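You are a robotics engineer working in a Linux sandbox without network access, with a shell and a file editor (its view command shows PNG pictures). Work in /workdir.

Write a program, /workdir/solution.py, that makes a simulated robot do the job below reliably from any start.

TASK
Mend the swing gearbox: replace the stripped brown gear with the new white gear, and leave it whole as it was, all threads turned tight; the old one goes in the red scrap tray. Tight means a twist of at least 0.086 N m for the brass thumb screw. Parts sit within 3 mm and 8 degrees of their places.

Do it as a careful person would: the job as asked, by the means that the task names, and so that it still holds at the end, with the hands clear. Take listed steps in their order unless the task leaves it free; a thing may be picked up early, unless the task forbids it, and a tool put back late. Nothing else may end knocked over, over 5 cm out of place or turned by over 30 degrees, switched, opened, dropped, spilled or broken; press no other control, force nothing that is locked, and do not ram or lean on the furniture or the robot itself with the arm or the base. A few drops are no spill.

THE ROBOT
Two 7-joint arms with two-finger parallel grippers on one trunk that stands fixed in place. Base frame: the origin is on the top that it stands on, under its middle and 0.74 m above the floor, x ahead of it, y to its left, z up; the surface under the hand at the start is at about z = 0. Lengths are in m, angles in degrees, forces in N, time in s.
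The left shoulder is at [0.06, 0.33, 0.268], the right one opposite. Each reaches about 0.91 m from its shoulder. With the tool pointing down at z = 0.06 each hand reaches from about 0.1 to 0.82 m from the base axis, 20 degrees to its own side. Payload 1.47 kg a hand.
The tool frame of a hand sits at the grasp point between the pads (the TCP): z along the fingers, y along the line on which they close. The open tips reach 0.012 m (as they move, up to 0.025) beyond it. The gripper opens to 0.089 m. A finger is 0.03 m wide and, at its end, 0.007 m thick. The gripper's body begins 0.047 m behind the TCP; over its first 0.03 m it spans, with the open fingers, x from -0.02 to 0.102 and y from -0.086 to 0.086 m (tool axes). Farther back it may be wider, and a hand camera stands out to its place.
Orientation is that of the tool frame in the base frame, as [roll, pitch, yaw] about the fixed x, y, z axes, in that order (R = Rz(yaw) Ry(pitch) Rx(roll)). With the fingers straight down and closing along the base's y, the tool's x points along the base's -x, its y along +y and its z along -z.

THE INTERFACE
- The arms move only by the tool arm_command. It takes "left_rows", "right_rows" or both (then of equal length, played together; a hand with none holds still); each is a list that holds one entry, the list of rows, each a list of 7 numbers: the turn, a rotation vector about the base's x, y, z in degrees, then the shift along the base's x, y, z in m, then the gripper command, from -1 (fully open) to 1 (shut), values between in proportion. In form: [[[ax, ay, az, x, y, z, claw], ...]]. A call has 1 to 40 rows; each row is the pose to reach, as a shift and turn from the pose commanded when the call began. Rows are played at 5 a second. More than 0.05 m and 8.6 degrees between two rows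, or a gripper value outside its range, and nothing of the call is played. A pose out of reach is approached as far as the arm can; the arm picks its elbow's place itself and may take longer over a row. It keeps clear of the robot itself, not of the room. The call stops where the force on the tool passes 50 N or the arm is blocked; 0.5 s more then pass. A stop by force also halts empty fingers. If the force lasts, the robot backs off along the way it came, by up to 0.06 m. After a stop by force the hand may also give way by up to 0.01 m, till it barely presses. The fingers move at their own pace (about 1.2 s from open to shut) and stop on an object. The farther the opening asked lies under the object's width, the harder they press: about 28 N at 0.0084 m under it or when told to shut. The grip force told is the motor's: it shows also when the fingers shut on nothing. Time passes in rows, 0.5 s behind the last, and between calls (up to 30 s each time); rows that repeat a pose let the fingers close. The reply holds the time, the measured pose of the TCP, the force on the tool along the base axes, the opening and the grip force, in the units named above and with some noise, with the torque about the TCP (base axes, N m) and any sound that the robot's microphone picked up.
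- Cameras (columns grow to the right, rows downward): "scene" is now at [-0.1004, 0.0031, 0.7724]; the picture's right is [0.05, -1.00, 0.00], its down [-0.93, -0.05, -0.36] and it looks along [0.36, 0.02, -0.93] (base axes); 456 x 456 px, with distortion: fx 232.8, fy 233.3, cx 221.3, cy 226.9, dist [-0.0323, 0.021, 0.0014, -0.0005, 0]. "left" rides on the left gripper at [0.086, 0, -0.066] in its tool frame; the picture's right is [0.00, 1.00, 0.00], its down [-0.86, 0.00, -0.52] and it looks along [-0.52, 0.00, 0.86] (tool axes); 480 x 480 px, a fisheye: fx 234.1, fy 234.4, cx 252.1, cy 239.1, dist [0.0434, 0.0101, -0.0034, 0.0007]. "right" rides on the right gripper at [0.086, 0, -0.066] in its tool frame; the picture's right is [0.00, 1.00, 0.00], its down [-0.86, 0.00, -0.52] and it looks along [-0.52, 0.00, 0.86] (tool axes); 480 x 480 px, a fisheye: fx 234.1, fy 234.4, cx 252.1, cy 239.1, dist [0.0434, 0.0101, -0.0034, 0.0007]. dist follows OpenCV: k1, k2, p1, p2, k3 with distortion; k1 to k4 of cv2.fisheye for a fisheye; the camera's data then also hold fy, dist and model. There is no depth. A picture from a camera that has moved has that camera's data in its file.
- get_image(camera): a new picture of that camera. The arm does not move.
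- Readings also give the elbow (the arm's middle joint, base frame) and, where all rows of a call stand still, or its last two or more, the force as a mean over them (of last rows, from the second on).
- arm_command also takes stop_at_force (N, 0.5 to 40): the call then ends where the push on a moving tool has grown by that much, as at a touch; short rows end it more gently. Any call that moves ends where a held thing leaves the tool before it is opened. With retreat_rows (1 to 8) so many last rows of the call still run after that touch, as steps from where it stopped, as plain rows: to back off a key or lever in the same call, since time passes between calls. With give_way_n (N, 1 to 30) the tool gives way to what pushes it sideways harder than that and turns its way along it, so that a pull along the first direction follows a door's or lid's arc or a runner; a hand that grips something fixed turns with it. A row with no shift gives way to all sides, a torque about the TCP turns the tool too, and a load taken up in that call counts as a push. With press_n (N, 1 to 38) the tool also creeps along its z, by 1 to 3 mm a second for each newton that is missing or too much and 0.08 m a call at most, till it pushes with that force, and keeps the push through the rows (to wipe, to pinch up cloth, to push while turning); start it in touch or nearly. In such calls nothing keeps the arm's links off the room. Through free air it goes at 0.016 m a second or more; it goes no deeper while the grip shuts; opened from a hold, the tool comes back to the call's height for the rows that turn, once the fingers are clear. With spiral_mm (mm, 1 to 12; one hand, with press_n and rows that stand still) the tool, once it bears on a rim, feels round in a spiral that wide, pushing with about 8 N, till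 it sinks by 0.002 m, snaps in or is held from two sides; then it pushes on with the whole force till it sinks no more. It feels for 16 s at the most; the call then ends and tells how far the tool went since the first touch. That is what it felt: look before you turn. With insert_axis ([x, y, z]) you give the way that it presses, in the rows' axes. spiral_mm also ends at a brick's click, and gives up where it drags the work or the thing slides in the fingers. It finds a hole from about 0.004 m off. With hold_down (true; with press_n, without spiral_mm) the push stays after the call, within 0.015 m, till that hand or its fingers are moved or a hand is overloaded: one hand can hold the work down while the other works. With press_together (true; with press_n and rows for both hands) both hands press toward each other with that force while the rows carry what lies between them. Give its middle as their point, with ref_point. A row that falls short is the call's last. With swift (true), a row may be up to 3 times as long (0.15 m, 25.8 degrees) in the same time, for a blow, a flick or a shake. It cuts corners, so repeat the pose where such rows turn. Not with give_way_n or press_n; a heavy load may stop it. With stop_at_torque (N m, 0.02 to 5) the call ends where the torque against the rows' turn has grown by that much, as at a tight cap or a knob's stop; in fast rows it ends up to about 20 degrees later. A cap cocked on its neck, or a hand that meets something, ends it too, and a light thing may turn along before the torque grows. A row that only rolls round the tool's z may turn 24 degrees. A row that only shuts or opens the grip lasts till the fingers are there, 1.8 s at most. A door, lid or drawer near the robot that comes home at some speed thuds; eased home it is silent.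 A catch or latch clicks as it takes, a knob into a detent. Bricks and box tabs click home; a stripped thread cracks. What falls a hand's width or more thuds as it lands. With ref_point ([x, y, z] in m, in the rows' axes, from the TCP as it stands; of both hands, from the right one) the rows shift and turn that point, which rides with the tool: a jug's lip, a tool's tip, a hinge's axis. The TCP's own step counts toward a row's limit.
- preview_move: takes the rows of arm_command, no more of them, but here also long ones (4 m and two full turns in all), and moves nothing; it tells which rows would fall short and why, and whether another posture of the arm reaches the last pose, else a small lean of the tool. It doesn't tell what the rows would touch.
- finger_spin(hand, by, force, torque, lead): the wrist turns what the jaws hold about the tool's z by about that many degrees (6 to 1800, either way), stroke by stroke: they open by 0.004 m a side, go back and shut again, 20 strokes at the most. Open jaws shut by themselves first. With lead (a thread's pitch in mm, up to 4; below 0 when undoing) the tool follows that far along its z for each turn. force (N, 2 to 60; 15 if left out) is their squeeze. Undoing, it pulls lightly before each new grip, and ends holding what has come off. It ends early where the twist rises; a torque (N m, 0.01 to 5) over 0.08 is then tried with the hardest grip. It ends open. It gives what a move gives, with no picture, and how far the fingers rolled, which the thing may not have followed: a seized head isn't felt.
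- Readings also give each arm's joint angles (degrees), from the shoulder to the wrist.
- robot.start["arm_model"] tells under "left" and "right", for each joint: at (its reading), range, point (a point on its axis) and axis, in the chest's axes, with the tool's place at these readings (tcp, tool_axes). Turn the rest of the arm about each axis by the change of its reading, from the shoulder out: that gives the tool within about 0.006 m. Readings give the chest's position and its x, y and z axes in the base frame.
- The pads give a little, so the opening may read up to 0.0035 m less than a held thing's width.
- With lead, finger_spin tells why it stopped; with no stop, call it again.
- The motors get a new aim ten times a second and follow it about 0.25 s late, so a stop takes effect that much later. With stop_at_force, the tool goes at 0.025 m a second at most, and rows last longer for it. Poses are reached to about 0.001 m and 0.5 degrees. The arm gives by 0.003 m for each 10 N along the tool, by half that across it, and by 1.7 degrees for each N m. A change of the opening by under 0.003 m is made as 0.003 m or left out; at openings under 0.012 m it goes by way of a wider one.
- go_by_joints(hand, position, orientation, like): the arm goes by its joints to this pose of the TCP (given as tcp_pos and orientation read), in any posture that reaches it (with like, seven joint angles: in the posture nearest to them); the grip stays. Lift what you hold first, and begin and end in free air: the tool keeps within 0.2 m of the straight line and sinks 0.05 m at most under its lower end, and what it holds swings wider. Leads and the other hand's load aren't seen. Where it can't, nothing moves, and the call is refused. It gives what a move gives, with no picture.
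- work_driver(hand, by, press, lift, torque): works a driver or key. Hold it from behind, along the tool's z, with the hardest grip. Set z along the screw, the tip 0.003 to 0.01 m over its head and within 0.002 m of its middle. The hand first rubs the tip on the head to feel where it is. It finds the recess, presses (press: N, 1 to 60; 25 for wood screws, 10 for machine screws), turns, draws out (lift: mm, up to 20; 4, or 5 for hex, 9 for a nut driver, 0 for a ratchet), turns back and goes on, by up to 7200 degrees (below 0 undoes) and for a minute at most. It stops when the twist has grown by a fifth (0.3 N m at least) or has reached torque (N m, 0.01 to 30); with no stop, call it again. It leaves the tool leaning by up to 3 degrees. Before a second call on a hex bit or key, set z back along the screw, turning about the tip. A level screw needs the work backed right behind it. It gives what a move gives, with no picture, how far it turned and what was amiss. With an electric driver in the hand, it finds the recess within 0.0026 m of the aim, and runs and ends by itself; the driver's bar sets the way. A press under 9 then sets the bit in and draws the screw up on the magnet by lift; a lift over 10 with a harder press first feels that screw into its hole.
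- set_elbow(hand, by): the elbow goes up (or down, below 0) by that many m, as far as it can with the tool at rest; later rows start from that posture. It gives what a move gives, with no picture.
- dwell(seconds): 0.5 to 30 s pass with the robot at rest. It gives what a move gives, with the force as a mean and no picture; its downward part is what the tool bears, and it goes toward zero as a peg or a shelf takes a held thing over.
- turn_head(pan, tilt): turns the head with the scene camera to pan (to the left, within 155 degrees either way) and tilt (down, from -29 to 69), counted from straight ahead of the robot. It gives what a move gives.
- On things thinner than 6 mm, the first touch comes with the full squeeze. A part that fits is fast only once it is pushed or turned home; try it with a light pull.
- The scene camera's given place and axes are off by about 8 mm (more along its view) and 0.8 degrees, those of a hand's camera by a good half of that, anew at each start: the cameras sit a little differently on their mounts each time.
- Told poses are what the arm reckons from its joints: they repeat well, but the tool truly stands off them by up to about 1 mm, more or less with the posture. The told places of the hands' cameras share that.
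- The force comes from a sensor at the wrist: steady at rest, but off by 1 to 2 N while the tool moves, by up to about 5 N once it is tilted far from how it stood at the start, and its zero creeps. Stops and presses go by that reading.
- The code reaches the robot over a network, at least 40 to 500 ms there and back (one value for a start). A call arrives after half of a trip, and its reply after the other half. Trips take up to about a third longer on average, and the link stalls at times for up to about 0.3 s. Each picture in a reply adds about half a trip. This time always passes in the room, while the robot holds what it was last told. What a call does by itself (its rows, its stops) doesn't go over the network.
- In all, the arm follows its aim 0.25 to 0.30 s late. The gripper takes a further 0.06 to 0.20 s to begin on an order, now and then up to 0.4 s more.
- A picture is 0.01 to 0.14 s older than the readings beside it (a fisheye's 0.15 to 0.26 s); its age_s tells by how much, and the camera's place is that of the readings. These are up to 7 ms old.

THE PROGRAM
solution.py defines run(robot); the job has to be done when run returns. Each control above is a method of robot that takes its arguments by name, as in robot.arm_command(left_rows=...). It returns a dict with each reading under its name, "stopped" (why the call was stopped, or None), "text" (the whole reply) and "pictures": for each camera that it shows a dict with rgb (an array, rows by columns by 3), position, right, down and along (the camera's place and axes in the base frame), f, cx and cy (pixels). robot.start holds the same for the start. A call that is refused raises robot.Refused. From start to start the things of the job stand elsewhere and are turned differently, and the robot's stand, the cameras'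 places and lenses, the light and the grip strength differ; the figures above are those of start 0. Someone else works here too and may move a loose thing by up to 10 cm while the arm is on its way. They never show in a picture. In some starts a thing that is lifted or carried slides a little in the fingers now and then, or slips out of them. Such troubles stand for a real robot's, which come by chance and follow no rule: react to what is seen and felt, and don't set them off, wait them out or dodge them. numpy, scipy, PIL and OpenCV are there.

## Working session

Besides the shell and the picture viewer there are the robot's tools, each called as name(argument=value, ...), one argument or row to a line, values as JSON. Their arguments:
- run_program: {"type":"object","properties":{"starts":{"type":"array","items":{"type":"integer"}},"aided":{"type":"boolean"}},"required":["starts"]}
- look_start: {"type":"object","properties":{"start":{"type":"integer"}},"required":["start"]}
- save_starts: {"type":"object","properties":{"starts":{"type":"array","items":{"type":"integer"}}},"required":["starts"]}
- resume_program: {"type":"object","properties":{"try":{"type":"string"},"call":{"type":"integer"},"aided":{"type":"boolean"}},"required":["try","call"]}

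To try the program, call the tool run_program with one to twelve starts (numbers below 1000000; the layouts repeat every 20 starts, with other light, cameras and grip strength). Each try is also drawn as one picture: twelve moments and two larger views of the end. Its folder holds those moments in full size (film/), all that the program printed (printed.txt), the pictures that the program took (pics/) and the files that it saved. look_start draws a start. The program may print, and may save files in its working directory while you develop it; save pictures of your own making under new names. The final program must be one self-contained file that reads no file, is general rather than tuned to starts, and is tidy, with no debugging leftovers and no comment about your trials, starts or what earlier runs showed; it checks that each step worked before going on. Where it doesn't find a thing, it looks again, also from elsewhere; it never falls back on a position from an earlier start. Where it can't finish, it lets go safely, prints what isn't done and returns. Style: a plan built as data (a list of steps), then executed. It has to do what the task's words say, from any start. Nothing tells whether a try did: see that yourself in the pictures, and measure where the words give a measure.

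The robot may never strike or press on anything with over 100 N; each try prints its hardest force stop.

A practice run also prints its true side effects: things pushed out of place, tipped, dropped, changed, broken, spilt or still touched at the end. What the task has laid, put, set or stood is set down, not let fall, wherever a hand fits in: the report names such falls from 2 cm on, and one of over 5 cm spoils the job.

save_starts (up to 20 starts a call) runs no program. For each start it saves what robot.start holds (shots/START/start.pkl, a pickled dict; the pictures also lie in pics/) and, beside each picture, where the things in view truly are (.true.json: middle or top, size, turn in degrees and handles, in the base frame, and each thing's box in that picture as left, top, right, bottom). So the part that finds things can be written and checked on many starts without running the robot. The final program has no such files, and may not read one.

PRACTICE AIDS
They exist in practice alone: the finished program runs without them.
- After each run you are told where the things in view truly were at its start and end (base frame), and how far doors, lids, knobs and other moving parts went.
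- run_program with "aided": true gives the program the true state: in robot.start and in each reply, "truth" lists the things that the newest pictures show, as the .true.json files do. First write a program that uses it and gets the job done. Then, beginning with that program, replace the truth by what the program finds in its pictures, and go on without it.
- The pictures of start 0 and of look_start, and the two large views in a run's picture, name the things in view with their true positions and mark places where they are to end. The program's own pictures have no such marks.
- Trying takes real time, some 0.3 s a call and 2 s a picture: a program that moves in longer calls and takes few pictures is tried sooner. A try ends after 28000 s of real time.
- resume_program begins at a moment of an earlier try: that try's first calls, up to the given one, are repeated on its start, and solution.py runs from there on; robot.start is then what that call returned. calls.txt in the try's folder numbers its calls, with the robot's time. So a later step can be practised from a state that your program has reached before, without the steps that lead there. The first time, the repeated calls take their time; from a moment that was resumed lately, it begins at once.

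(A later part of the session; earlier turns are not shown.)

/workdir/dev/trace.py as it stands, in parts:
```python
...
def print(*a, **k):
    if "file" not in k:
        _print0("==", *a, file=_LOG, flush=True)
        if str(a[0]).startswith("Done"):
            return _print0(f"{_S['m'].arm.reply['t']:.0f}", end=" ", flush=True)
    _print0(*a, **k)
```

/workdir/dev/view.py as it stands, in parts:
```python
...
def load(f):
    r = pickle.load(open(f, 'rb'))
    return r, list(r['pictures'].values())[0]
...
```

```bash
cd /workdir; cat > dev/joints.py <<'E'
import pickle,glob,sys,numpy as np
for d in sorted(glob.glob('runs/'+sys.argv[1]+'*')):
    fs=sorted(glob.glob(d+'/v*.pkl'))
    J=np.array([pickle.load(open(f,'rb'))['right_joint angles'] for f in fs])
    print(d[5:], len(fs), 'min', J.min(0).round().astype(int).tolist(), 'max', J.max(0).round().astype(int).tolist())
E
python3 dev/joints.py 018; python3 dev/joints.py 020
```

```text
018_start21 108 min [-32, -41, -46, 82, -33, 22, -153] max [65, 45, 102, 171, 82, 77, 126]
018_start22 51 min [-1, -56, -24, 82, -13, 26, -151] max [60, 25, 44, 175, 29, 77, 72]
018_start24 65 min [-16, -49, -63, 82, -33, 23, -149] max [69, 23, 83, 181, 36, 77, 109]
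018_start25 32 min [-26, -79, -32, 82, -27, 25, -148] max [46, 31, 42, 181, 20, 78, 43]
018_start26 99 min [3, -94, -117, 82, -78, 22, -168] max [142, 35, 40, 172, 30, 87, 115]
018_start27 69 min [-82, -44, -31, 82, -73, 16, -142] max [119, 71, 151, 178, 61, 95, 171]
018_start28 54 min [6, -41, -14, 82, -10, 26, -155] max [59, 23, 35, 170, 14, 77, 38]
018_start31 72 min [-59, -41, -1, 82, -54, 25, -152] max [46, 44, 124, 162, 40, 77, 83]
018_start32 53 min [-10, -42, 0, 82, -41, 25, -153] max [50, 29, 76, 163, 23, 77, 88]
018_start37 41 min [-17, -83, -45, 82, -36, 45, -138] max [61, 29, 30, 180, 29, 83, 36]
020_start20 129 min [-20, -41, -99, 82, -17, 11, -173] max [72, 26, 52, 176, 57, 82, 118]
020_start21 69 min [-34, -41, -20, 82, -11, 21, -144] max [46, 29, 64, 172, 37, 77, 87]
020_start23 50 min [-3, -47, -104, 82, -18, 20, -134] max [60, 25, 29, 176, 45, 77, 113]
020_start26 63 min [-18, -73, -149, 82, -162, -62, -151] max [143, 28, 43, 180, 38, 79, 134]
020_start27 72 min [27, -62, -72, 82, -59, 22, -126] max [114, 33, 24, 180, 25, 77, 132]
020_start29 36 min [-7, -86, -61, 82, -44, 25, -150] max [62, 28, 25, 180, 8, 86, 44]
020_start30 97 min [-7, -94, -111, 83, -74, 15, -137] max [117, 27, 41, 177, 34, 78, 134]
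020_start33 34 min [-17, -80, -42, 82, -35, 25, -136] max [50, 28, 31, 181, 14, 79, 47]
020_start34 95 min [17, -95, -106, 82, -121, 22, -134] max [175, 24, 25, 181, 14, 104, 148]
020_start35 112 min [21, -87, -114, 83, -80, 21, -127] max [143, 26, 40, 172, 47, 83, 120]
020_start36 79 min [8, -92, -100, 82, -74, 26, -146] max [168, 41, 40, 181, 27, 93, 78]
020_start37 127 min [-26, -57, -63, 82, -21, -2, -167] max [49, 42, 39, 176, 49, 97, 150]
```

```bash
cd /workdir; cat src/20_view.py src/30_bench.py
```

```text
# ---------------------------------------------------------------------------- pictures

CELL = 0.002
CORNER = np.array([0.0, -0.64])
GRID = CORNER + CELL * np.stack(np.meshgrid(np.arange(360), np.arange(560), indexing="ij"), axis=-1)
GRID_HEIGHT = 0.01


def cells(points):
    """The index of the bench's grid under each point."""
    index = np.rint((np.asarray(points)[..., :2] - CORNER) / CELL).astype(int)
    return tuple(np.moveaxis(np.clip(index, 0, np.subtract(GRID.shape[:2], 1)), -1, 0))


def level(xy, z):
    return np.concatenate([xy, np.full((*xy.shape[:-1], 1), z)], axis=-1)


def camera_pose(picture):
    pose = shift(*picture["position"])
    pose[:3, :3] = Rotation.from_matrix(np.c_[picture["right"], picture["down"], picture["along"]]).as_matrix()
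    return pose


def sample(image, pixels):
    pixels = pixels.astype(np.float32)
    return cv2.remap(image, pixels[..., 0], pixels[..., 1], cv2.INTER_LINEAR)


class View:
    """A picture of the hand's fisheye camera.

    The mount is where the camera is meant to sit on the tool; the error is how far it sits off that.
    """

    def __init__(self, picture, opening, mount, error):
        self.rgb = cv2.GaussianBlur(picture["rgb"].astype(np.float32), (0, 0), 0.7)
        self.focal = np.array([picture["f"], picture["fy"]])
        self.centre = np.array([picture["cx"], picture["cy"]])
        self.lens = np.asarray(picture["dist"], float)
        self.told = camera_pose(picture)
        self.tool = self.told @ inverse(mount)
        self.hand = hand_shape(opening)
        self.correct(error)

    def correct(self, error):
        self.camera = self.told @ error
        self.to_camera = inverse(self.camera)

    def _bent(self, angle):
        return angle * np.polyval([*self.lens[::-1], 1.0], angle ** 2)

    def pixels(self, points):
        """The pixels of points that are given in the camera's frame."""
        aside = np.maximum(np.linalg.norm(points[..., :2], axis=-1, keepdims=True), 1e-9)
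        angle = np.minimum(np.arctan2(aside, points[..., 2:]), 1.6)
        return self.centre + self.focal * points[..., :2] * self._bent(angle) / aside

    def project(self, points):
        return self.pixels(carried(self.to_camera, points))

    def shows(self, points, hand_margin=0.0):
        """Which of these points of the camera's frame lie well within the picture and clear of the hand."""
        pixels = self.pixels(points)
        shown = np.all((pixels > 5) & (pixels < np.subtract(self.rgb.shape[1::-1], 6)), axis=-1)
        shown &= np.linalg.norm((pixels - self.centre) / self.focal, axis=-1) < 1.08
        shown[shown] = self.hand.entry(self.to_camera @ self.tool, points[shown], -hand_margin) > 1
        return shown

    @cached_property
    def shown(self):
        """Which cells of the bench's grid the picture shows."""
        return self.shows(carried(self.to_camera, level(GRID, GRID_HEIGHT)), 0.002)

    @cached_property
    def colours(self):
        """For each colour, how well each pixel fits it. Colours are judged against the green of the mat."""
        tones = np.log(self.rgb + 2)
        near = self.shown & (np.abs(GRID[..., 0] - 0.27) < 0.17) & (np.abs(GRID[..., 1] + 0.05) < 0.45)
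        bench = sample(tones, self.project(level(GRID, GRID_HEIGHT)))[near if near.sum() > 500 else self.shown]
        green = bench[:, 1] - bench[:, 0]
        tones = tones - np.median(bench[np.abs(green - np.percentile(green, 88)) < 0.06], axis=0)
        light, red, yellow = tones.mean(-1), tones[..., 0] - tones[..., 1], tones[..., 1] - tones[..., 2]
        mat = 1 - ramp(np.hypot(red, yellow), 0.07, 0.15)
        grey = (1 - mat) * ramp(red, 0.42, 0.34) * ramp(np.abs(yellow), 0.24, 0.16)
        return {
            "mat": mat * ramp(light, -1.3, -1.0),
            "pale": grey * ramp(light, -0.75, -0.25),
            "dark": np.maximum(grey * ramp(light, -0.05, -0.3), ramp(light, -0.8, -1.1) * ramp(yellow, 0.3, 0.2)),
            "brass": ramp(yellow, 0.42, 0.58) * ramp(red, 0.8, 0.7),
            "wood": ramp(red, 0.28, 0.36) * ramp(red, 0.62, 0.54) * ramp(yellow, 0.12, 0.2) * ramp(yellow, 0.6, 0.5),
            "brown": ramp(red, 0.4, 0.5) * ramp(yellow, 0.18, 0.32),
            "red": ramp(red, 0.6, 0.85) * ramp(yellow, 0.45, 0.3),
        }

    def top(self, colour, z=GRID_HEIGHT):
        """How well the picture fits a colour over the bench's grid, taken at height z."""
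        return sample(self.colours[colour], self.project(level(GRID, z))) * self.shown

    def contour(self, scene, around=()):
        """For each body of a scene in the camera's frame: its edge points in sight, with their directions."""
        blockers = [*scene, *((shape, self.to_camera @ pose) for shape, pose in around)]
        found = []
        for shape, pose in scene:
            outline = shape.outline(inverse(pose)[:3, 3])
            points = carried(pose, outline[:, :3])
            seen = self.shows(points, 0.0005)
            for other, other_pose in blockers:
                seen &= other.entry(other_pose, points, 0.00005) > 1
            found.append(outline[seen])
        return found

    def normals(self, outline, pose):
        """The pixels of outline points, and the picture's direction across the outline at each."""
        pixels = self.pixels(carried(pose, outline[:, :3]))
        along = self.pixels(carried(pose, outline[:, :3] + 1e-4 * outline[:, 3:])) - pixels
        along /= np.maximum(np.linalg.norm(along, axis=1, keepdims=True), 1e-9)
        return pixels, along[:, ::-1] * (1, -1)

    def contrast(self, pixels, normals, offsets):
        """The change of colour per pixel across each outline point, at these offsets from it."""
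        def colours(at):
            spots = pixels[:, None] + normals[:, None] * at[None, :, None]
            beside = normals[:, None, ::-1] * (0.8, -0.8)
            return sample(self.rgb, spots + beside) + sample(self.rgb, spots - beside)
        return np.linalg.norm(colours(offsets + 0.6) - colours(offsets - 0.6), axis=-1) / 2.4


@dataclass
class Fit:
    values: np.ndarray
    support: float = 0.0   # the share of the outline that lies on an edge
    count: int = 0         # the number of outline points in sight


def nearest_edges(view, pixels, normals, reach):
    """For each outline point: the offset of the likeliest edge within about reach pixels, and its weight."""
    offsets = np.arange(-2 * reach - 1, 2 * reach + 1.01, 0.5)
    contrast = view.contrast(pixels, normals, offsets)
    before, here, after = contrast[:, :-2], contrast[:, 1:-1], contrast[:, 2:]
    merit = np.where((here > before) & (here >= after), here / (here + 12), 0.0)
    merit *= np.exp(-0.5 * (offsets[1:-1] / reach) ** 2)
    best = np.arange(len(pixels)), merit.argmax(1)
    fine = 0.25 * (after - before)[best] / np.maximum((2 * here - before - after)[best], 1e-6)
    weight = np.where(merit[best] > 0, ramp(here[best], 2, 9), 0.0)
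    return offsets[1:-1][best[1]] + np.clip(fine, -0.25, 0.25), weight


def fit_outline(views, scene, start, spread, reaches=(3, 2, 1.5, 1, 1), around=()):
    """Moves the values from start till the outlines of scene(values, view) lie on the views' edges.

    The scene is a list of shapes with their poses in the camera's frame. Spread tells how far each
    value may be off. The bodies around, given in the base frame, only hide things.
    """
    start, spread = np.array(start, float), np.array(spread, float)
    fit = Fit(start)
    for reach in reaches:
        slopes, gaps, weights = [], [], []
        for view in views:
            bodies = scene(fit.values, view)
            nudged = [scene(fit.values + 0.01 * step, view) for step in np.diag(spread)]
            for index, outline in enumerate(view.contour(bodies, around)):
                if len(outline):
                    pixels, normals = view.normals(outline, bodies[index][1])
                    moves = [view.pixels(carried(other[index][1], outline[:, :3])) - pixels for other in nudged]
                    gap, weight = nearest_edges(view, pixels, normals, reach)
                    slopes.append(100 * np.sum(np.array(moves) * normals, axis=-1).T)
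                    gaps.append(gap)
                    weights.append(weight)
        if not gaps:
            return Fit(fit.values)
        slope, gap, weight = np.vstack(slopes), np.concatenate(gaps), np.concatenate(weights)
        step = np.zeros(len(start))
        for _ in range(6):
            trust = weight / (1 + ((gap - slope @ step) / (0.5 * reach)) ** 2) ** 2
            normal = slope.T @ (slope * trust[:, None]) + np.eye(len(start))
            step = np.linalg.solve(normal, slope.T @ (gap * trust) - (fit.values - start) / spread)
        fit = Fit(fit.values + step * spread, float(np.mean(weight * (np.abs(gap - slope @ step) < 0.8))), len(gap))
    return fit


def fit_pose(views, kind, pose, spread, around=(), reaches=(3, 2, 1.5, 1, 1)):
    """Refines a thing's pose: shifts along and turns about the base's axes, within spread. Gives the pose and the fit."""
    middle = shift(*kind.middle(pose))
    rest = inverse(middle) @ pose
    free = np.nonzero(spread)[0]

    def placed(values):
        change = np.zeros(6)
        change[free] = values
        return shift(*change[:3]) @ middle @ turn(*change[3:]) @ rest

    fit = fit_outline(views, lambda values, view: [(kind.shape, view.to_camera @ placed(values))],
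                      np.zeros(len(free)), np.array(spread)[free], reaches, around)
    return placed(fit.values), fit


def colour_share(view, kind, pose, around=()):
    """How much of what would show of a thing at this pose has its colour."""
    corners = kind.shape.points(view.to_camera @ pose)
    pairs = np.random.default_rng(0).integers(len(corners), size=(2, 400))
    points = corners[pairs].mean(0)
    reach = kind.shape.entry(view.to_camera @ pose, points)
    seen = np.isfinite(reach) & view.shows(points)
    for shape, other in around:
        seen &= shape.entry(view.to_camera @ other, points) > reach
    if seen.sum() < 60:
        return 0.0
    return float(sample(view.colours[kind.colour], view.pixels(points[seen])[None]).mean())

# ---------------------------------------------------------------------------- what is known of the bench

LOOK_ALIKE = [{"pale"}, {"brass", "brown"}]


@dataclass
class Sighting:
    merit: float
    pose: np.ndarray
    nest: str = "loose"


class Bench:
    """The things on the bench and the room between them, as the pictures showed them."""

    def __init__(self):
        self.knob = Thing("knob", KNOB, shift(z=0.095), 0.0014)
        self.screws = [Thing(name, SCREW, shift(x, 0, 0.067), PITCH * THREAD_TURNS)
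                       for name, x in (("near screw", -EAR), ("far screw", EAR))]
        self.cover = Thing("cover", COVER, shift(z=0.072))
        self.old_gear = Thing("brown gear", OLD_GEAR, shift(z=0.056))
        self.new_gear = Thing("white gear", NEW_GEAR, shift(z=0.056))
        self.block = Thing("screw block", BLOCK)
        self.tray = Thing("scrap tray", TRAY)
        self.things = [self.knob, *self.screws, self.cover, self.old_gear, self.new_gear, self.block, self.tray]
        self.gearbox = None
        self.clutter = np.zeros(GRID.shape[:2])

    def seat_of(self, part):
        return self.gearbox @ part.seat

    def holes(self):
        """The poses of screws that stand in the block."""
        return [self.block.pose @ shift(side * BLOCK_HOLE, 0, 0.01) for side in (-1, 1)]

    def bodies(self, but=()):
        fixed = [] if self.gearbox is None else [(shape, self.gearbox) for shape in (STAND, WORKS, FIXING_TABS)]
        return fixed + [thing.body for thing in self.things
                        if thing.pose is not None and thing.nest != "hand" and thing not in but]

    def note(self, thing, sighting):
        """Takes in where a thing was seen. Screws that stand in the block go along with it."""
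        if thing is self.block and thing.pose is not None:
            if abs(wrapped(heading(sighting.pose) - heading(thing.pose))) > 90:
                sighting.pose = sighting.pose @ turn(z=180)
            for screw in self.screws:
                if screw.nest == "block":
                    screw.pose = sighting.pose @ inverse(thing.pose) @ screw.pose
        thing.pose, thing.nest = sighting.pose, sighting.nest

    # -- room

    def map_out(self, views):
        """Marks what these views show as bare mat, and gives everything unknown a height.

        Small things count as 3 cm high. What fills the far side is the leaflet, whose face leans back.
        """
        known = ndimage.binary_dilation(self._footprints(), iterations=8)
        for view in views:
            known |= ndimage.binary_opening(view.top("mat", 0) > 0.6, iterations=2)
        taken = ndimage.binary_opening(~known, iterations=2)
        wide = ndimage.binary_opening(taken, np.ones((35, 35))) & (GRID[..., 0] > 0.3)
        tall = ndimage.binary_dilation(wide, np.ones((3, 3)), iterations=12, mask=taken)
        behind = CELL * np.cumsum(tall, axis=0) * tall
        self.clutter = ndimage.maximum_filter(np.maximum(0.03 * taken, np.minimum(2.8 * behind, 0.275)), size=7)

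    def _footprints(self, but=()):
        covered = np.zeros(GRID.shape[:2], np.uint8)
        for shape, pose in self.bodies(but):
            cv2.fillConvexPoly(covered, cv2.convexHull(np.c_[cells(shape.points(pose))[::-1]].astype(np.int32)), 1)
        return covered > 0

    def room(self, bodies, but=()):
        """The least room that these bodies leave to all that stands on the bench."""
        least = 0.05
        for body in bodies:
            points = body[0].points(body[1])
            under = self.clutter[cells(points)]
            least = min(least, (points[:, 2] - under)[under > 0].min(initial=least))
            low, high = points.min(0) - least, points.max(0) + least
            for other in [*self.bodies(but), (OWN_BODY, np.eye(4))]:
                corners = other[0].points(other[1])
                if np.all(corners.max(0) > low) and np.all(corners.min(0) < high):
                    least = min(least, gap_between(body, other))
        return least

    def bare_spots(self, part):
        """Places on the mat with room for a part, the handiest first."""
        size = np.hypot(*part.kind.shape.edges[:, :2].T).max()
        bare = CELL * ndimage.distance_transform_edt(~self._footprints([part]) & (self.clutter == 0)) - size
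        reach = np.linalg.norm(GRID - SHOULDER[:2], axis=-1)
        merit = np.minimum(bare, 0.05) - 0.2 * np.linalg.norm(GRID - self.gearbox[:2, 3], axis=-1)
        merit = np.where(bare > 0.015, merit - 0.5 * np.abs(reach - np.clip(reach, 0.26, 0.45)), -1)
        spots = []
        while merit.max() > -1 and len(spots) < 6:
            spots.append(GRID.reshape(-1, 2)[merit.argmax()])
            merit[np.linalg.norm(GRID - spots[-1], axis=-1) < 0.05] = -1
        return spots

    def avoid(self, pose):
        """Marks a place where something unknown was felt."""
        near = np.linalg.norm(GRID - pose[:2, 3], axis=-1) < 0.02
        self.clutter[near] = np.maximum(self.clutter[near], 0.03)

    def is_at(self, part, goal):
        if goal in ("seat", "block") or part.nest == "hand":
            return part.nest == goal
        middle = part.kind.middle(part.pose)
        return middle[2] < 0.02 if goal == "mat" else TRAY.shape.depth(self.tray.pose, middle[None])[0] > 0.003

    def _ground(self, thing, start, ray):
        """The height at which a ray meets something that the thing could lie on."""
        bearers = self.bodies(but=[other for other in self.things if other.kind.round or other is thing])
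        reach = min(shape.entry(shift(*-start) @ pose, ray[None])[0] for shape, pose in bearers)
        return start[2] + reach * ray[2] if thing.kind.holds and np.isfinite(reach) else 0.0

    # -- finding things

    def find_gearbox(self, views):
        """Takes the gearbox to be where most of the views show it. False if none does."""
        poses = [seen.pose for seen in map(self._gearbox_in, views) if seen.merit > 0.15]
        if poses:
            marks = np.array([carried(pose, [0, 0.05, 0]) for pose in poses])
            typical = poses[np.linalg.norm(marks - marks[:, None], axis=-1).sum(0).argmin()]
            self._set_gearbox(shift(*np.median(poses, axis=0)[:2, 3]) @ turn(z=heading(typical)))
        return bool(poses)

    @staticmethod
    def _gearbox_in(view):
        """The best match for a dark knob between two brass heads, over a pale cover."""
        def around(colour, z):
            return cv2.GaussianBlur(view.top(colour, z), (0, 0), 0.004 / CELL)
        brass, dark, pale = around("brass", 0.095), around("dark", 0.115), around("pale", 0.075)
        places = GRID[dark > 0.4]
        best = Sighting(0.0, None)
        for angle in range(-180, 180, 3) if len(places) else ():
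            def at(x, y):
                return cells(places + carried(turn(z=angle), [x, y, 0])[:2])
            merit = dark[at(0, 0)] * brass[at(-EAR, 0)] * brass[at(EAR, 0)] * pale[at(-0.018, -0.04)] * pale[at(0.018, -0.04)]
            if merit.max() > best.merit:
                best = Sighting(float(merit.max()), shift(*places[merit.argmax()]) @ turn(z=angle))
        return best

    def measure_gearbox(self, views):
        """Fits the closed gearbox and the camera's error on its mount to views from several sides."""
        parts = [self.knob, self.cover, *self.screws]

        def error(values):
            return shift(*values[3:6]) @ turn(*values[6:])

        def scene(values, view):
            box = inverse(view.told @ error(values)) @ shift(*values[:2]) @ turn(z=values[2])
            return [(STAND, box), *((part.kind.shape, box @ part.seat) for part in parts)]

        start = [*self.gearbox[:2, 3], heading(self.gearbox), *np.zeros(6)]
        spread = [0.008, 0.008, 4, 0.005, 0.005, 0.005, 0.6, 0.6, 0.6]
        fit = fit_outline(views, scene, start, spread, (14, 12, 10, 8, 6, 4, 3, 2, 1.5, 1, 1), [(WORKS, self.gearbox)])
        self._set_gearbox(shift(*fit.values[:2]) @ turn(z=fit.values[2]))
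        return error(fit.values), fit.support

    def _set_gearbox(self, pose):
        self.gearbox = pose
        for part in (self.knob, self.cover, self.old_gear, *self.screws):
            part.pose, part.nest, part.firm = self.seat_of(part), "seat", part.kind in (KNOB, SCREW)

    def find(self, thing, view):
        """The likeliest sighting of a thing in a view, or None."""
        around = self.bodies(but=[thing])
        sightings = [self._in_nest(thing, view, pose, nest, around) for pose, nest in self._nests(thing)]
        for place in self._peaks(thing.kind, view):
            sightings += self._loose(thing, view, place, around)
        sightings = [seen for seen in sightings if seen is not None and not self._is_other(thing, seen)]
        for seen in sightings:
            seen.merit -= 0.2 * sum(apart(seen.pose, missed) < 0.015 for missed in thing.missed_at)
            if thing.pose is not None:
                seen.merit += 0.2 * ramp(apart(seen.pose, thing.pose), 0.15, 0)
        return max((seen for seen in sightings if seen.merit > 1.1), key=lambda seen: seen.merit, default=None)

    def _nests(self, thing):
        if thing.seat is None:
            return []
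        seat = self.seat_of(thing)
        nests = [(seat @ turn(z=angle), "seat") for angle in ((0,) if thing.kind.round else range(-24, 25, 4))]
        if thing.kind is SCREW:
            nests += [(seat @ shift(z=thing.rise), "seat"), *((hole, "block") for hole in self.holes())]
        if thing.nest == "fallen":
            nests.append((thing.pose, "fallen"))
        return nests

    def _is_other(self, thing, seen):
        """Whether something else is known to be there."""
        middle = thing.kind.middle(seen.pose)
        loose = seen.nest == "loose"
        if loose and thing.pose is not None and self.clutter[cells(middle)] > 0:
            return True
        if thing.kind.colour == "pale" and FIXING_TABS.depth(self.gearbox, middle[None] - (0, 0, 0.013))[0] > -0.003:
            return True
        return any(other is not thing and other.nest != "hand" and other.pose is not None
                   and (other.kind is thing.kind or loose and {other.kind.colour, thing.kind.colour} in LOOK_ALIKE)
                   and other.kind.shape.depth(other.pose, middle[None])[0] > -0.003 for other in self.things)

    def _in_nest(self, thing, view, pose, nest, around):
        if np.linalg.norm(pose[:3, 3] - view.camera[:3, 3]) > 0.3:
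            return None
        kind = thing.kind
        spread = (0.0003, 0.0003, 0.002, 0, 0, 0 if kind.round else 3) if nest == "seat" else (0.002, 0.002, 0, 0, 0, 0)
        found, fit = fit_pose([view], kind, pose, spread, around, (4, 3, 2, 1.5, 1, 1))
        share = colour_share(view, kind, found, around)
        if fit.count < 25 or fit.support < 0.35 or share < 0.45 or np.linalg.norm(found[:3, 3] - pose[:3, 3]) > 0.004:
            return None
        if abs(found[2, 3] - pose[2, 3]) < 0.001:
            found[2, 3] = pose[2, 3]
        return Sighting(fit.support + share + 0.3, found, "loose" if thing.doubted and fit.support + share < 1.45 else nest)

    @staticmethod
    def _peaks(kind, view):
        """Places of the grid where a patch of the thing's colour and size stands out."""
        colour = view.top(kind.colour)
        size = 0.6 * kind.radius / CELL
        response = cv2.GaussianBlur(colour, (0, 0), size) - cv2.GaussianBlur(colour, (0, 0), 2.5 * size)
        peaks = (response == ndimage.maximum_filter(response, int(3 * size))) & (response > 0.1)
        return GRID[peaks][np.argsort(-response[peaks])[:14]]

    def _loose(self, thing, view, place, around):
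        """Sightings near a place of the grid, one for each way in which the thing may rest there."""
        kind, eye = thing.kind, view.camera[:3, 3]
        ground = self._ground(thing, eye, np.append(place, GRID_HEIGHT) - eye)

        def on_ray(spot, z):
            return eye[:2] + (spot - eye[:2]) * (eye[2] - z) / (eye[2] - GRID_HEIGHT)

        half = int((1.5 * kind.radius + 0.018) / CELL * eye[2] / max(eye[2] - ground, 0.05))
        slack = int((0.4 * kind.radius + 0.006) / CELL)
        steps = CELL * np.arange(-half - slack, half + slack + 1)
        patch = level(place + np.stack(np.meshgrid(steps, steps, indexing="ij"), axis=-1), GRID_HEIGHT)
        shown = view.shows(carried(view.to_camera, patch), 0.001)
        colour, mat = (sample(view.colours[name], view.project(patch)) * shown for name in (kind.colour, "mat"))
        rays = (patch[slack:-slack, slack:-slack] - eye).reshape(-1, 3)
        sightings = []
        for rests in kind.resting_poses(15):
            trials = []
            for rest in shift(z=ground) @ rests:
                height = kind.middle(rest)[2]
                inner = np.isfinite(kind.shape.entry(shift(*-eye) @ shift(*on_ray(place, height)) @ rest, rays))
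                inner = inner.reshape(2 * half + 1, -1).astype(np.float32)
                ring = cv2.dilate(inner, np.ones((7, 7))) - inner
                if inner.sum() and ring.sum():
                    match = cv2.matchTemplate(colour, inner / inner.sum() - ring / ring.sum(), cv2.TM_CCORR)
                    i, j = np.unravel_index(match.argmax(), match.shape)
                    on_mat = np.sum(mat[i:i + len(ring), j:j + len(ring)] * ring) / ring.sum()
                    if match[i, j] > 0.3 and (ground > 0 or on_mat > 0.2):
                        spot = on_ray(place + CELL * np.array([i - slack, j - slack]), height)
                        trials.append((float(match[i, j]), shift(*spot) @ rest))
            for match, pose in sorted(trials, key=lambda trial: -trial[0])[:3]:
                spread = (0.003, 0.003, 0, 0, 0, 10 * (len(rests) > 1))
                pose, fit = fit_pose([view], kind, pose, spread, around, (4, 3, 2, 1.5, 1, 1))
                if fit.count >= 20 and fit.support > 0.3:
                    sightings.append(Sighting(match + fit.support, pose))
        return sightings

    def find_fallen(self, part, views):
        """The pose of a part that may lie any way round, from close views on several sides; None if they don't show it."""
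        kind, around = part.kind, self.bodies(but=[part])
        steps = np.arange(-0.016, 0.017, 0.002)
        points = kind.middle(part.pose) + np.stack(np.meshgrid(steps, steps, 1.5 * steps), axis=-1).reshape(-1, 3)
        agreed = np.ones(len(points))
        for view in views:
            blur = 0.4 * kind.radius * view.focal[0] / np.linalg.norm(kind.middle(part.pose) - view.camera[:3, 3])
            agreed *= 0.1 + sample(cv2.GaussianBlur(view.colours[kind.colour], (0, 0), blur), view.project(points)[None])[0]
        patch = points[agreed.argmax()]
        bulk = kind.shape.edges[:, :3].mean(0)

        def fitted(pose, tumbles, reaches):
            spread = (0.003, 0.003, 0.003, 12, 12, 12) if tumbles else (0.004, 0.004, 0, 0, 0, 12)
            pose, fit = fit_pose(views, kind, pose, spread, around, reaches)
            share = np.mean([colour_share(view, kind, pose, around) for view in views])
            return Sighting(fit.support * (fit.count > 50) + share + 0.1 * (not tumbles), pose, "fallen")

        def best_of(starts, tumbles):
            rough = sorted((fitted(pose, tumbles, (6, 4, 2)) for pose in starts), key=lambda seen: -seen.merit)
            return [fitted(seen.pose, tumbles, (3, 2, 1.5, 1, 1)) for seen in rough[:6]]

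        ground = self._ground(part, patch, np.array([0, 0, -1.0]))
        resting = [shift(*(patch - carried(rest, bulk))[:2], ground) @ rest for rests in kind.resting_poses(30) for rest in rests]
        anyhow = [shift(*patch) @ turn(z=azimuth) @ turn(y=angle) @ shift(*-bulk) for angle in range(0, 181, 22)
                  for azimuth in np.linspace(0, 360, int(1 + 14 * np.sin(np.radians(angle))), endpoint=False)]
        if not kind.round:
            resting = [part.pose]
            anyhow = [shift(z=z) @ part.pose @ turn(x, y) for x, y, z in product((-20, 0, 20), (-20, 0, 20), (0, 0.01))]
        sightings = best_of(resting, False) + best_of([part.pose, *anyhow], True)
        return max((seen for seen in sightings if seen.merit > 1.1 and not self._is_other(part, seen)),
                   key=lambda seen: seen.merit, default=None)

    def follow(self, thing, view, load):
        """Refines the pose of a thing that lies half hidden under the hand. False if it is no longer there."""
        around = [*self.bodies(but=[thing]), load]
        pose, fit = fit_pose([view], thing.kind, thing.pose, (0.002, 0.002, 0, 0, 0, 2), around, (5, 4, 3, 2, 1.5, 1, 1))
        if fit.support < 0.3 or apart(pose, thing.pose) > 0.005 or colour_share(view, thing.kind, pose, around) < 0.5:
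            return False
        self.note(thing, Sighting(fit.support, pose))
        return True
```

```bash
cd /workdir; grep -n "choose_place\|^== " runs/018_start22/trace.txt | cut -c1-160 | head -70; awk '/choose_grip.*near screw/{c++} c>=3' runs/018_start22/trace.txt | head -40 | cut -c1-200
```

```text
52:== Done: find the gearbox, the screw block, the tray and the white gear.
69:  choose_place (0.1s) ('mat', ([218.0, -60.2, 26.5], [-89.7, 0.0]))
75:  choose_place (0.1s) ('mat', ([218.0, -60.2, 26.5], [-89.7, -0.0]))
84:== Done: pull the knob off.
138:  choose_place (0.0s) ('block', ([368.2, -376.0, 52.9], [-89.7, 0.0]))
144:  choose_place (0.0s) ('block', ([368.5, -376.3, 52.9], [-89.7, -0.0]))
155:== Done: take the near screw out.
205:  choose_place (0.0s) ('block', ([368.3, -332.0, 51.5], [-89.7, 0.0]))
211:  choose_place (0.0s) ('block', ([368.0, -331.8, 51.5], [-89.7, 0.0]))
224:== Done: take the far screw out.
237:  choose_place (0.1s) ('mat', ([162.0, 44.0, 30.8], [-89.9, 0.0]))
242:== DROP cover from [176.0, 29.0, 131.0] rel [-147.0, 149.0, 131.0] -> [([175.0, 25.0, 9.0], 0)]
243:== The cover: it slipped out of the fingers. Trying again.
258:== Done: lift the cover off.
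278:  choose_place (0.0s) ('tray', ([302.2, 135.9, 44.7], [-89.7, 0.0]))
284:  choose_place (0.0s) ('tray', ([302.5, 135.1, 44.7], [-89.7, -0.0]))
293:== Done: put the brown gear in the scrap tray.
310:  choose_place (0.0s) ('seat', ([323.3, -119.6, 98.1], [-89.7, 0.0]))
314:== DROP white gear from [186.0, -126.0, 64.0] rel [-137.0, -7.0, 64.0] -> [([198.0, -120.0, 13.0], 0)]
315:== The white gear: it slipped out of the fingers. Trying again.
345:  choose_place (0.0s) ('seat', ([323.3, -120.0, 97.0], [-89.7, 0.0]))
350:  choose_place (0.0s) ('seat', ([323.3, -120.0, 97.8], [-89.7, 0.0]))
364:== Done: fit the white gear.
380:  choose_place (0.1s) ('seat', ([323.3, -119.4, 101.5], [-89.9, 0.0]))
385:== DROP cover from [284.0, -79.0, 136.0] rel [-39.0, 41.0, 136.0] -> [([195.0, 281.0, 9.0], 0)]
386:== The cover: it slipped out of the fingers. Trying again.
395:== Done: put the cover on.
400:== Stopped: the cover isn't on the gearbox.
401:== Not done: put the far screw in; start the far screw's thread; put the near screw in; start the near screw's thread; tighten the near screw; tighten the f
```

```bash
cd /workdir; python3 dev/sum.py 020_start20 | cut -c1-260 | head -60; python3 dev/sum.py 020_start35 | cut -c1-260 | head -90
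```

```text
#### 020_start20
 s0 [21]   measure_gearbox (1.1s) (6, 0.64, [323.6, -119.8], -0.44, [4.2, -1.7, 0.5], 'ERR [0.6, 0.2, 0.0] true yaw -90.0 tilt 0')
 s2 [48]   find near screw seat merit 2.15 at [283.6, -119.4, 69.4] lean 0 heading -0.4 ERR [0.6, 0.6, 2.4] true yaw -90.0 tilt 0
 s2 [69]   memorise (0.0s) ('near screw', [0.3, 0.0, 41.2], 'seems', [0.6, 0.4], -45.6, 'ERR [0.2, 0.7, 2.2] true yaw 91.0 tilt 0')
 s2 [74]   memorise (0.0s) ('near screw', [0.3, 0.0, 43.0], 'seems', [0.3, 0.4], -45.1, 'ERR [0.1, 0.7, 2.2] true yaw -118.0 tilt 0')
 s2  [114] t204.9 arm_command n2  p[335.1, -296.3, 159.5] o[-179.9, 0.0, 72.5] F[-0.2, 0.0, -0.1] Tz0.0 w0.0296 heard: thud
 s2 [115] == DROP near screw from [335.0, -296.0, 118.0] rel [12.0, -176.0, 118.0] -> [([335.0, -296.0, 14.0], 0), ([363.0, -120.0, 81.0], 0)]
 s2 [115] == Mishap: the near screw slipped out of the fingers.
 s2 [132]   find_fallen (4.3s) ('near screw', 3, 'merit 1.83 at [334.9, -296.5, 14.0] lean 0 az 0 ERR [-0.1, -0.5, 0.0] true yaw -119.0 tilt 0')
 s3  [226] t393.9 arm_command n2 {'press_n': 6, 'spiral_mm': 3, 'insert_axis': [0, 0, -1]} p[369.5, -379.4, 51.8] o[179.6, -0.3, 89.4] F[1.3, 1.5, 5.1] Tz0.01 w0.0177
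 s8 [357] == DROP far screw from [367.0, -315.0, 90.0] rel [44.0, -195.0, 90.0] -> [([373.0, -337.0, 24.0], 0), ([364.0, -249.0, 14.0], 180)]
 s8 [357] == Mishap: the far screw slipped out of the fingers.
 s8 [373]   find_fallen (4.2s) ('far screw', 3, 'merit 1.69 at [364.2, -249.0, 14.0] lean 180 az 0 ERR [0.2, -0.0, 0.0] true yaw 114.0 tilt 180')
 s8 [377]   choose_grip (6.9s) ('far screw', [368.9, -250.3, 31.3], [-195.4, 25.0], 0.018, 'handy')
 s8 [381]   choose_grip (6.8s) ('far screw', [368.8, -246.8, 31.3], [-135.4, 25.0], 0.018, 'handy')
 s8 [416]   find_fallen (4.0s) ('far screw', 3, 'merit 1.64 at [304.1, -251.6, 7.1] lean 67 az 85 ERR [0.1, 0.4, 0.1] true yaw -179.0 tilt 67')
 s8 [457]   find_fallen (4.1s) ('far screw', 3, 'merit 1.57 at [353.1, -255.2, 7.7] lean 71 az -31 ERR [0.1, -0.2, 0.7] true yaw 65.0 tilt 68')
 s8 [505]   find_fallen (4.3s) ('far screw', 3, 'merit 1.66 at [307.1, -226.6, 7.1] lean 67 az 86 ERR [0.1, -0.6, 0.1] true yaw -180.0 tilt 67')
 s8 [550]   find_fallen (3.9s) ('far screw', 3, 'merit 1.67 at [354.2, -255.4, 7.1] lean 67 az -32 ERR [-0.8, -0.4, 0.1] true yaw 63.0 tilt 68')
 s14  [759] t1256.5 arm_command n2 {'press_n': 6, 'spiral_mm': 3, 'insert_axis': [0, 0, -1]} p[322.8, -118.6, 123.5] o[179.4, 0.1, 89.2] F[0.5, 0.3, 0.2] Tz0.01 w0.0197 stopped in row 2 (right hand): it sank and bears again, or is held from two sides; the comm
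 steps done 17
#### 020_start35
 s0 [21]   measure_gearbox (1.0s) (6, 0.79, [323.5, -20.3], 0.11, [-1.6, 5.4, -4.7], 'ERR [0.5, -0.3, 0.0] true yaw -90.0 tilt 0')
 s2 [93] == DROP near screw from [291.0, -44.0, 118.0] rel [-33.0, -23.0, 118.0] -> [([182.0, -50.0, 7.0], 67), ([363.0, -20.0, 81.0], 0)]
 s2 [93] == Mishap: the near screw slipped out of the fingers.
 s2 [100]   find near screw loose merit 1.52 at [168.5, -53.5, 1.6] lean 67 heading 10.9 ERR [-0.8, -1.0, 0.1] true yaw -166.0 tilt 67
 s2 [111]   find_fallen (4.0s) ('near screw', 3, 'merit 1.56 at [182.2, -50.3, 7.1] lean 67 az 6 ERR [0.2, -0.3, 0.1] true yaw -166.0 tilt 67')
 s2 [111]   choose_grip (7.0s) ('near screw', [178.8, -50.7, 31.3], [-173.9, 0.0], 0.018, 'handy')
 s2 [114]   choose_grip (7.4s) ('near screw', [178.3, -50.7, 31.3], [-173.9, 0.0], 0.018, 'handy')
 s2 [118] == Mishap: the fingers came down on something.
 s2 [134]   find_fallen (3.9s) ('near screw', 3, 'merit 1.56 at [182.3, -50.0, 7.1] lean 67 az 7 ERR [0.3, -0.0, 0.1] true yaw -166.0 tilt 67')
 s2 [134]   choose_grip (6.9s) ('near screw', [191.6, -48.9, 32.2], [7.0, 8.0], 0.018, 'handy')
 s2 [139]   choose_grip (6.8s) ('near screw', [191.8, -48.9, 32.2], [7.0, 8.0], 0.018, 'handy')
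 s2 [143] == Mishap: the fingers came down on something.
 s2 [159]   find_fallen (4.1s) ('near screw', 3, 'merit 1.60 at [182.3, -50.2, 7.1] lean 67 az 6 ERR [0.3, -0.2, 0.1] true yaw -166.0 tilt 67')
 s2 [159]   choose_grip (6.9s) ('near screw', [178.9, -50.6, 31.3], [-173.5, 0.0], 0.018, 'handy')
 s2 [162]   choose_grip (6.7s) ('near screw', [178.2, -50.4, 31.3], [-173.5, 0.0], 0.018, 'handy')
 s2 [166] == Mishap: the fingers came down on something.
 s2 [182]   find_fallen (3.9s) ('near screw', 3, 'merit 1.56 at [181.9, -50.1, 7.1] lean 67 az 7 ERR [-0.1, -0.1, 0.1] true yaw -166.0 tilt 67')
 s2 [182]   choose_grip (7.1s) ('near screw', [178.5, -50.5, 31.3], [-173.0, 0.0], 0.018, 'handy')
 s2 [185]   choose_grip (7.2s) ('near screw', [178.0, -50.6, 31.3], [-173.0, 0.0], 0.018, 'handy')
 s2  [188] t387.6 arm_command n13 {'stop_at_force': 4} p[177.2, -50.0, 40.9] o[179.6, 0.1, 7.3] F[-0.2, -0.1, -0.3] Tz-0.01 w0.0285 stops so far: 1, the hardest at 50 N; stopped in row 12 (right hand): the force on the tool passed its limit at 50 N (the readin
 s2 [189] == Mishap: the fingers came down on something.
 s2 [205]   find_fallen (4.4s) ('near screw', 3, 'merit 1.58 at [182.5, -50.1, 7.1] lean 67 az 5 ERR [0.5, -0.1, 0.1] true yaw -166.0 tilt 67')
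 s2 [205]   choose_grip (7.0s) ('near screw', [179.1, -50.4, 31.3], [-174.5, 0.0], 0.018, 'handy')
 s2 [208]   choose_grip (7.7s) ('near screw', [178.2, -50.4, 31.3], [-174.5, 0.0], 0.018, 'handy')
 s2 [249]   find_fallen (4.3s) ('near screw', 3, 'merit 1.59 at [266.4, -120.2, 8.7] lean 90 az -58 ERR [0.4, -0.2, -0.3] true yaw -149.0 tilt 90')
 s2 [274]   find near screw loose merit 1.51 at [265.3, -119.6, 0.0] lean 0 heading 0.0 ERR [0.3, -1.6, 0.0] true yaw 168.0 tilt 0
 s2 [278]   find near screw loose merit 1.63 at [264.8, -122.0, 28.0] lean 180 heading 180.0 ERR [-0.2, -4.0, 0.0] true yaw 168.0 tilt 0 MOVED from [265.3, -119.6, 0.0]
 s2 [293]   find_fallen (4.0s) ('near screw', 3, 'merit 1.76 at [265.1, -118.8, 14.8] lean 1 az -141 ERR [0.1, -0.8, 0.8] true yaw 168.0 tilt 0')
 s6 [436]   find white gear loose merit 1.80 at [151.5, -105.4, 0.0] lean 0 heading 0.0 ERR [0.5, -0.4, 0.0] true yaw 35.0 tilt 0 MOVED from [203.3, -88.4, 0.0]
 s6 [439]   find white gear loose merit 1.56 at [151.3, -106.0, 0.0] lean 0 heading 0.0 ERR [0.3, -1.0, 0.0] true yaw 35.0 tilt 0
 s6  [457] t818.9 arm_command n2 {'press_n': 6, 'spiral_mm': 3, 'insert_axis': [0, 0, -1]} p[323.7, -21.5, 97.9] o[-179.7, 0.4, 90.0] F[0.2, 0.5, -0.4] Tz0.0 w0.0135 stops so far: 1, the hardest at 50 N; stopped in row 2 (right hand): it sank and bears again, 
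 s10 [539] == DROP near screw from [367.0, -236.0, 74.0] rel [44.0, -216.0, 74.0] -> [([368.0, -233.0, 24.0], 0), ([363.0, -20.0, 84.0], 0)]
 s10 [539] == Mishap: the near screw slipped out of the fingers.
 s10 [555]   find_fallen (3.9s) ('near screw', 3, 'merit 1.78 at [367.4, -233.9, 24.5] lean 5 az -36 ERR [-0.6, -0.9, 0.5] true yaw 170.0 tilt 0')
 s14  [688] t1284.8 arm_command n2 {'press_n': 6, 'spiral_mm': 3, 'insert_axis': [0, 0, -1]} p[323.6, -20.8, 124.1] o[-179.9, -0.4, 90.7] F[-0.9, 0.2, -0.1] Tz-0.01 w0.0195 stops so far: 1, the hardest at 50 N; stopped in row 2 (right hand): it sank and bears 
 steps done 17
```

```bash
cd /workdir; sed -n '/\[111\]\|\[112\]/,/\[119\]/p' runs/020_start35/trace.txt | cut -c1-330 | head -20; sed -n '/\[140\]/,/\[144\]/p' runs/020_start35/trace.txt | cut -c1-330; sed -n '/\[186\]/,/\[190\]/p' runs/020_start35/trace.txt | cut -c1-400;  sed -n '/\[208\]/,/\[216\]/p' runs/020_start35/trace.txt | cut -c1-330; cat dev/dv.py | head -70
```

```text
   [111] look
  find_fallen (4.0s) ('near screw', 3, 'merit 1.56 at [182.2, -50.3, 7.1] lean 67 az 6 ERR [0.2, -0.3, 0.1] true yaw -166.0 tilt 67')
  choose_grip (7.0s) ('near screw', [178.8, -50.7, 31.3], [-173.9, 0.0], 0.018, 'handy')
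   [113] t228.3 arm_command n1  p[178.5, -50.1, 81.4] o[180.0, -0.1, 5.9] F[0.0, -0.2, -0.3] Tz-0.01 w0.0285 
   [114] look
  find near screw fallen merit 2.25 at [168.9, -51.7, 1.6] lean 67 heading 6.1 ERR [-0.3, -0.3, 0.1] true yaw -166.0 tilt 67
  choose_grip (7.4s) ('near screw', [178.3, -50.7, 31.3], [-173.9, 0.0], 0.018, 'handy')
   [116] t237.4 arm_command n1  p[178.4, -50.5, 80.9] o[179.9, -0.1, 5.9] F[0.0, -0.3, -0.5] Tz0.0 w0.0285 
   [117] t240.8 arm_command n13 {'stop_at_force': 4} p[179.0, -50.3, 40.5] o[-179.5, 0.4, 6.7] F[-1.1, -0.3, 3.6] Tz0.03 w0.0285 stopped in row 13 (right hand): the force on the tool changed by as much as was asked; the commanded pose now lies on the row's line, as far along as the tool got
   [118] t242.0 arm_command n10 {'stop_at_force': 4} p[178.7, -50.8, 40.8] o[179.8, -0.1, 6.1] F[0.1, -0.4, 0.4] Tz0.0 w0.0285 stopped in row 2 (right hand): the force on the tool changed by as much as was asked; the commanded pose now lies on the row's line, as far along as the tool got
== Mishap: the fingers came down on something.
   [119] t243.7 arm_command n5  p[178.3, -50.9, 60.8] o[179.9, -0.2, 6.1] F[0.1, -0.3, -0.3] Tz0.0 w0.0285 
   [208] look
  find near screw fallen merit 2.14 at [168.7, -51.3, 1.6] lean 67 heading 5.5 ERR [-0.5, -0.1, 0.1] true yaw -166.0 tilt 67
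  choose_grip (7.7s) ('near screw', [178.2, -50.4, 31.3], [-174.5, 0.0], 0.018, 'handy')
   [210] t432.4 arm_command n1  p[178.4, -51.0, 81.0] o[179.9, -0.1, 5.5] F[0.1, 0.0, -0.2] Tz-0.01 w0.0285 stops so far: 1, the hardest at 50 N
   [211] t435.7 arm_command n13 {'stop_at_force': 4} p[177.4, -49.8, 31.4] o[179.9, -0.1, 5.5] F[-0.5, -0.4, -0.6] Tz0.0 w0.0285 stops so far: 1, the hardest at 50 N
   [212] t436.6 arm_command n1  p[177.6, -49.8, 31.8] o[179.9, -0.1, 5.5] F[-0.2, -0.3, -0.4] Tz-0.01 w0.0285 stops so far: 1, the hardest at 50 N
   [213] t437.5 arm_command n1  p[178.9, -50.6, 31.7] o[179.9, -0.1, 5.5] F[-0.3, 0.1, -0.4] Tz-0.01 w0.0285 stops so far: 1, the hardest at 50 N
   [214] t438.4 arm_command n1  p[178.1, -50.9, 31.0] o[-179.7, 0.2, 5.6] F[-0.6, -0.3, -0.6] Tz-0.02 w0.0285 stops so far: 1, the hardest at 50 N
   [215] t439.4 arm_command n1  p[178.5, -50.4, 31.5] o[-179.7, 0.1, 5.6] F[-0.1, 0.1, -0.2] Tz0.0 w0.0285 stops so far: 1, the hardest at 50 N
   [216] t440.9 arm_command n2  p[178.5, -50.4, 31.4] o[-179.7, 0.1, 5.6] F[-0.2, 0.0, -0.3] Tz-0.01 w0.018 stops so far: 1, the hardest at 50 N
"""dev helpers: loads src/*.py"""
import glob, pickle, sys, os
_src=''.join(open(f).read() for f in sorted(glob.glob('/workdir/src/*.py')))
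exec(compile(_src,'built','exec'))
def rec(s,tag,k=0):
    d=f'/workdir/runs/011_start{s}' if s!=0 else '/workdir/runs/010_start0'
    fs=sorted(glob.glob(f'{d}/[0-9][0-9][0-9]_{tag}.pkl'))
    if len(fs)<=k: return None
    return pickle.load(open(fs[k],'rb'))
def tpose(r):
    p=shift(*r['right_tcp_pos']); p[:3,:3]=Rotation.from_euler('xyz',r['right_orientation'],degrees=True).as_matrix(); return p
def T(r,n,near=None):
    ts=[t for t in r['truth'] if t['name']==n and 'centre' in t]
    if near is not None: ts.sort(key=lambda t:np.linalg.norm(np.array(t['centre'])-near))
    return ts[0] if ts else None
def save(name, im): cv2.imwrite(name, np.ascontiguousarray(np.clip(im,0,255).astype(np.uint8)[:, :, ::-1]))
def grid(ims, n):
    while len(ims) % n: ims = ims + [np.zeros_like(ims[0])]
    return np.vstack([np.hstack(ims[i:i + n]) for i in range(0, len(ims), n)])
def draw(view, bodies, at=None, half=80, s=3, hand=False, text=None):
    """bodies in the base frame"""
    sc=[(sh,inverse(view.camera)@p) for sh,p in bodies]
    u,v=view.project(at) if at is not None else (half,half)
    M=np.array([[s,0,s*(half-u)],[0,s,s*(half-v)]],float)
    im=cv2.warpAffine(np.clip(view.rgb,0,255).astype(np.uint8),M,(2*half*s,2*half*s),flags=cv2.INTER_CUBIC)
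    pts=[view.pixels(carried(p,o[:,:3])) for (sh,p),o in zip(sc,view.contour(sc))]
    if hand: pts.append(view.project(view.hand.points(view.tool)))
    for P in pts:
        for q in P@M[:,:2].T+M[:,2]:
            if np.all(np.abs(q)<5000): cv2.circle(im,(int(round(q[0]*16)),int(round(q[1]*16))),14,(255,0,255),-1,cv2.LINE_AA,4)
    if text: cv2.putText(im,text,(3,14),0,0.45,(255,255,0),1,cv2.LINE_AA)
    return im
STARTS=(0,2,3,5,6,8,10,18,19)
MOUNT=shift(0.0865,0,-0.0664); MOUNT[:3,:3]=np.array([[0,-0.8551,-0.5185],[1,0,0],[0,-0.5185,0.8551]]); MOUNT[:3,:3]=Rotation.from_matrix(MOUNT[:3,:3]).as_matrix()
def mkview(r,err=np.eye(4)): return View(r['pictures']['right'],r['right_grip_width'],MOUNT,err)
def errpose(v): return shift(*v[:3])@turn(*v[3:6])
def assembled(g): return [(COVER,g@shift(z=0.072)),(KNOB,g@shift(z=0.095)),(SCREW,g@shift(-0.04,0,0.067)),(SCREW,g@shift(0.04,0,0.067))]
NAMES={'knob':'black swing knob','cover':'cream gearbox cover','brown gear':'stripped brown gear','white gear':'white gear','screw block':'screw block','scrap tray':'red scrap tray'}
def true_pose(kind,t):
    p=shift(*t['centre'])@shift(z=-kind.height/2)
    if kind is COVER: return p@turn(z=t['yaw']+90)@shift(y=0.0133)
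    return p if kind.round else p@turn(z=t['yaw'])
def vload(run,n):
    r=pickle.load(open(f'/workdir/runs/{run}/v{n:04d}.pkl','rb'))
    return r,View(r['pictures']['right'],r['right_grip_width'],r['mount'],r['error'])
def vlist(run): return [int(os.path.basename(f)[1:5]) for f in sorted(glob.glob(f'/workdir/runs/{run}/v[0-9]*.pkl'))]
def vbench(r):
    b=Bench(); b.gearbox=r['gearbox']
    for t,(n,p,nest) in zip(b.things,r['things']): t.pose,t.nest=p,nest
    return b
def vstate(run,n):
    """bench (with clutter), planner and view as at call n"""
    ns=vlist(run); r,v=vload(run,n); b=vbench(r)
    first=[k for k in ns if not np.allclose(vload(run,k)[0]['error'],np.eye(4))][0]
    r0=vload(run,first)[0]; b0=vbench(r0); views=[vload(run,k)[1] for k in ns if k<first]
    for w in views: w.correct(r0['error'])
    b0.map_out(views); b.clutter=b0.clutter
    class A:
        aim=np.r_[r['right_tcp_pos'],0,0]
        def can_follow(self,c): return True
    A.aim[3]=heading(tpose(r)@turn(z=90))-90; A.aim=within_reach(A.aim)
    return b,Planner(b,A()),v,r
def named(b,n): return [t for t in b.things if t.name==n][0]
```

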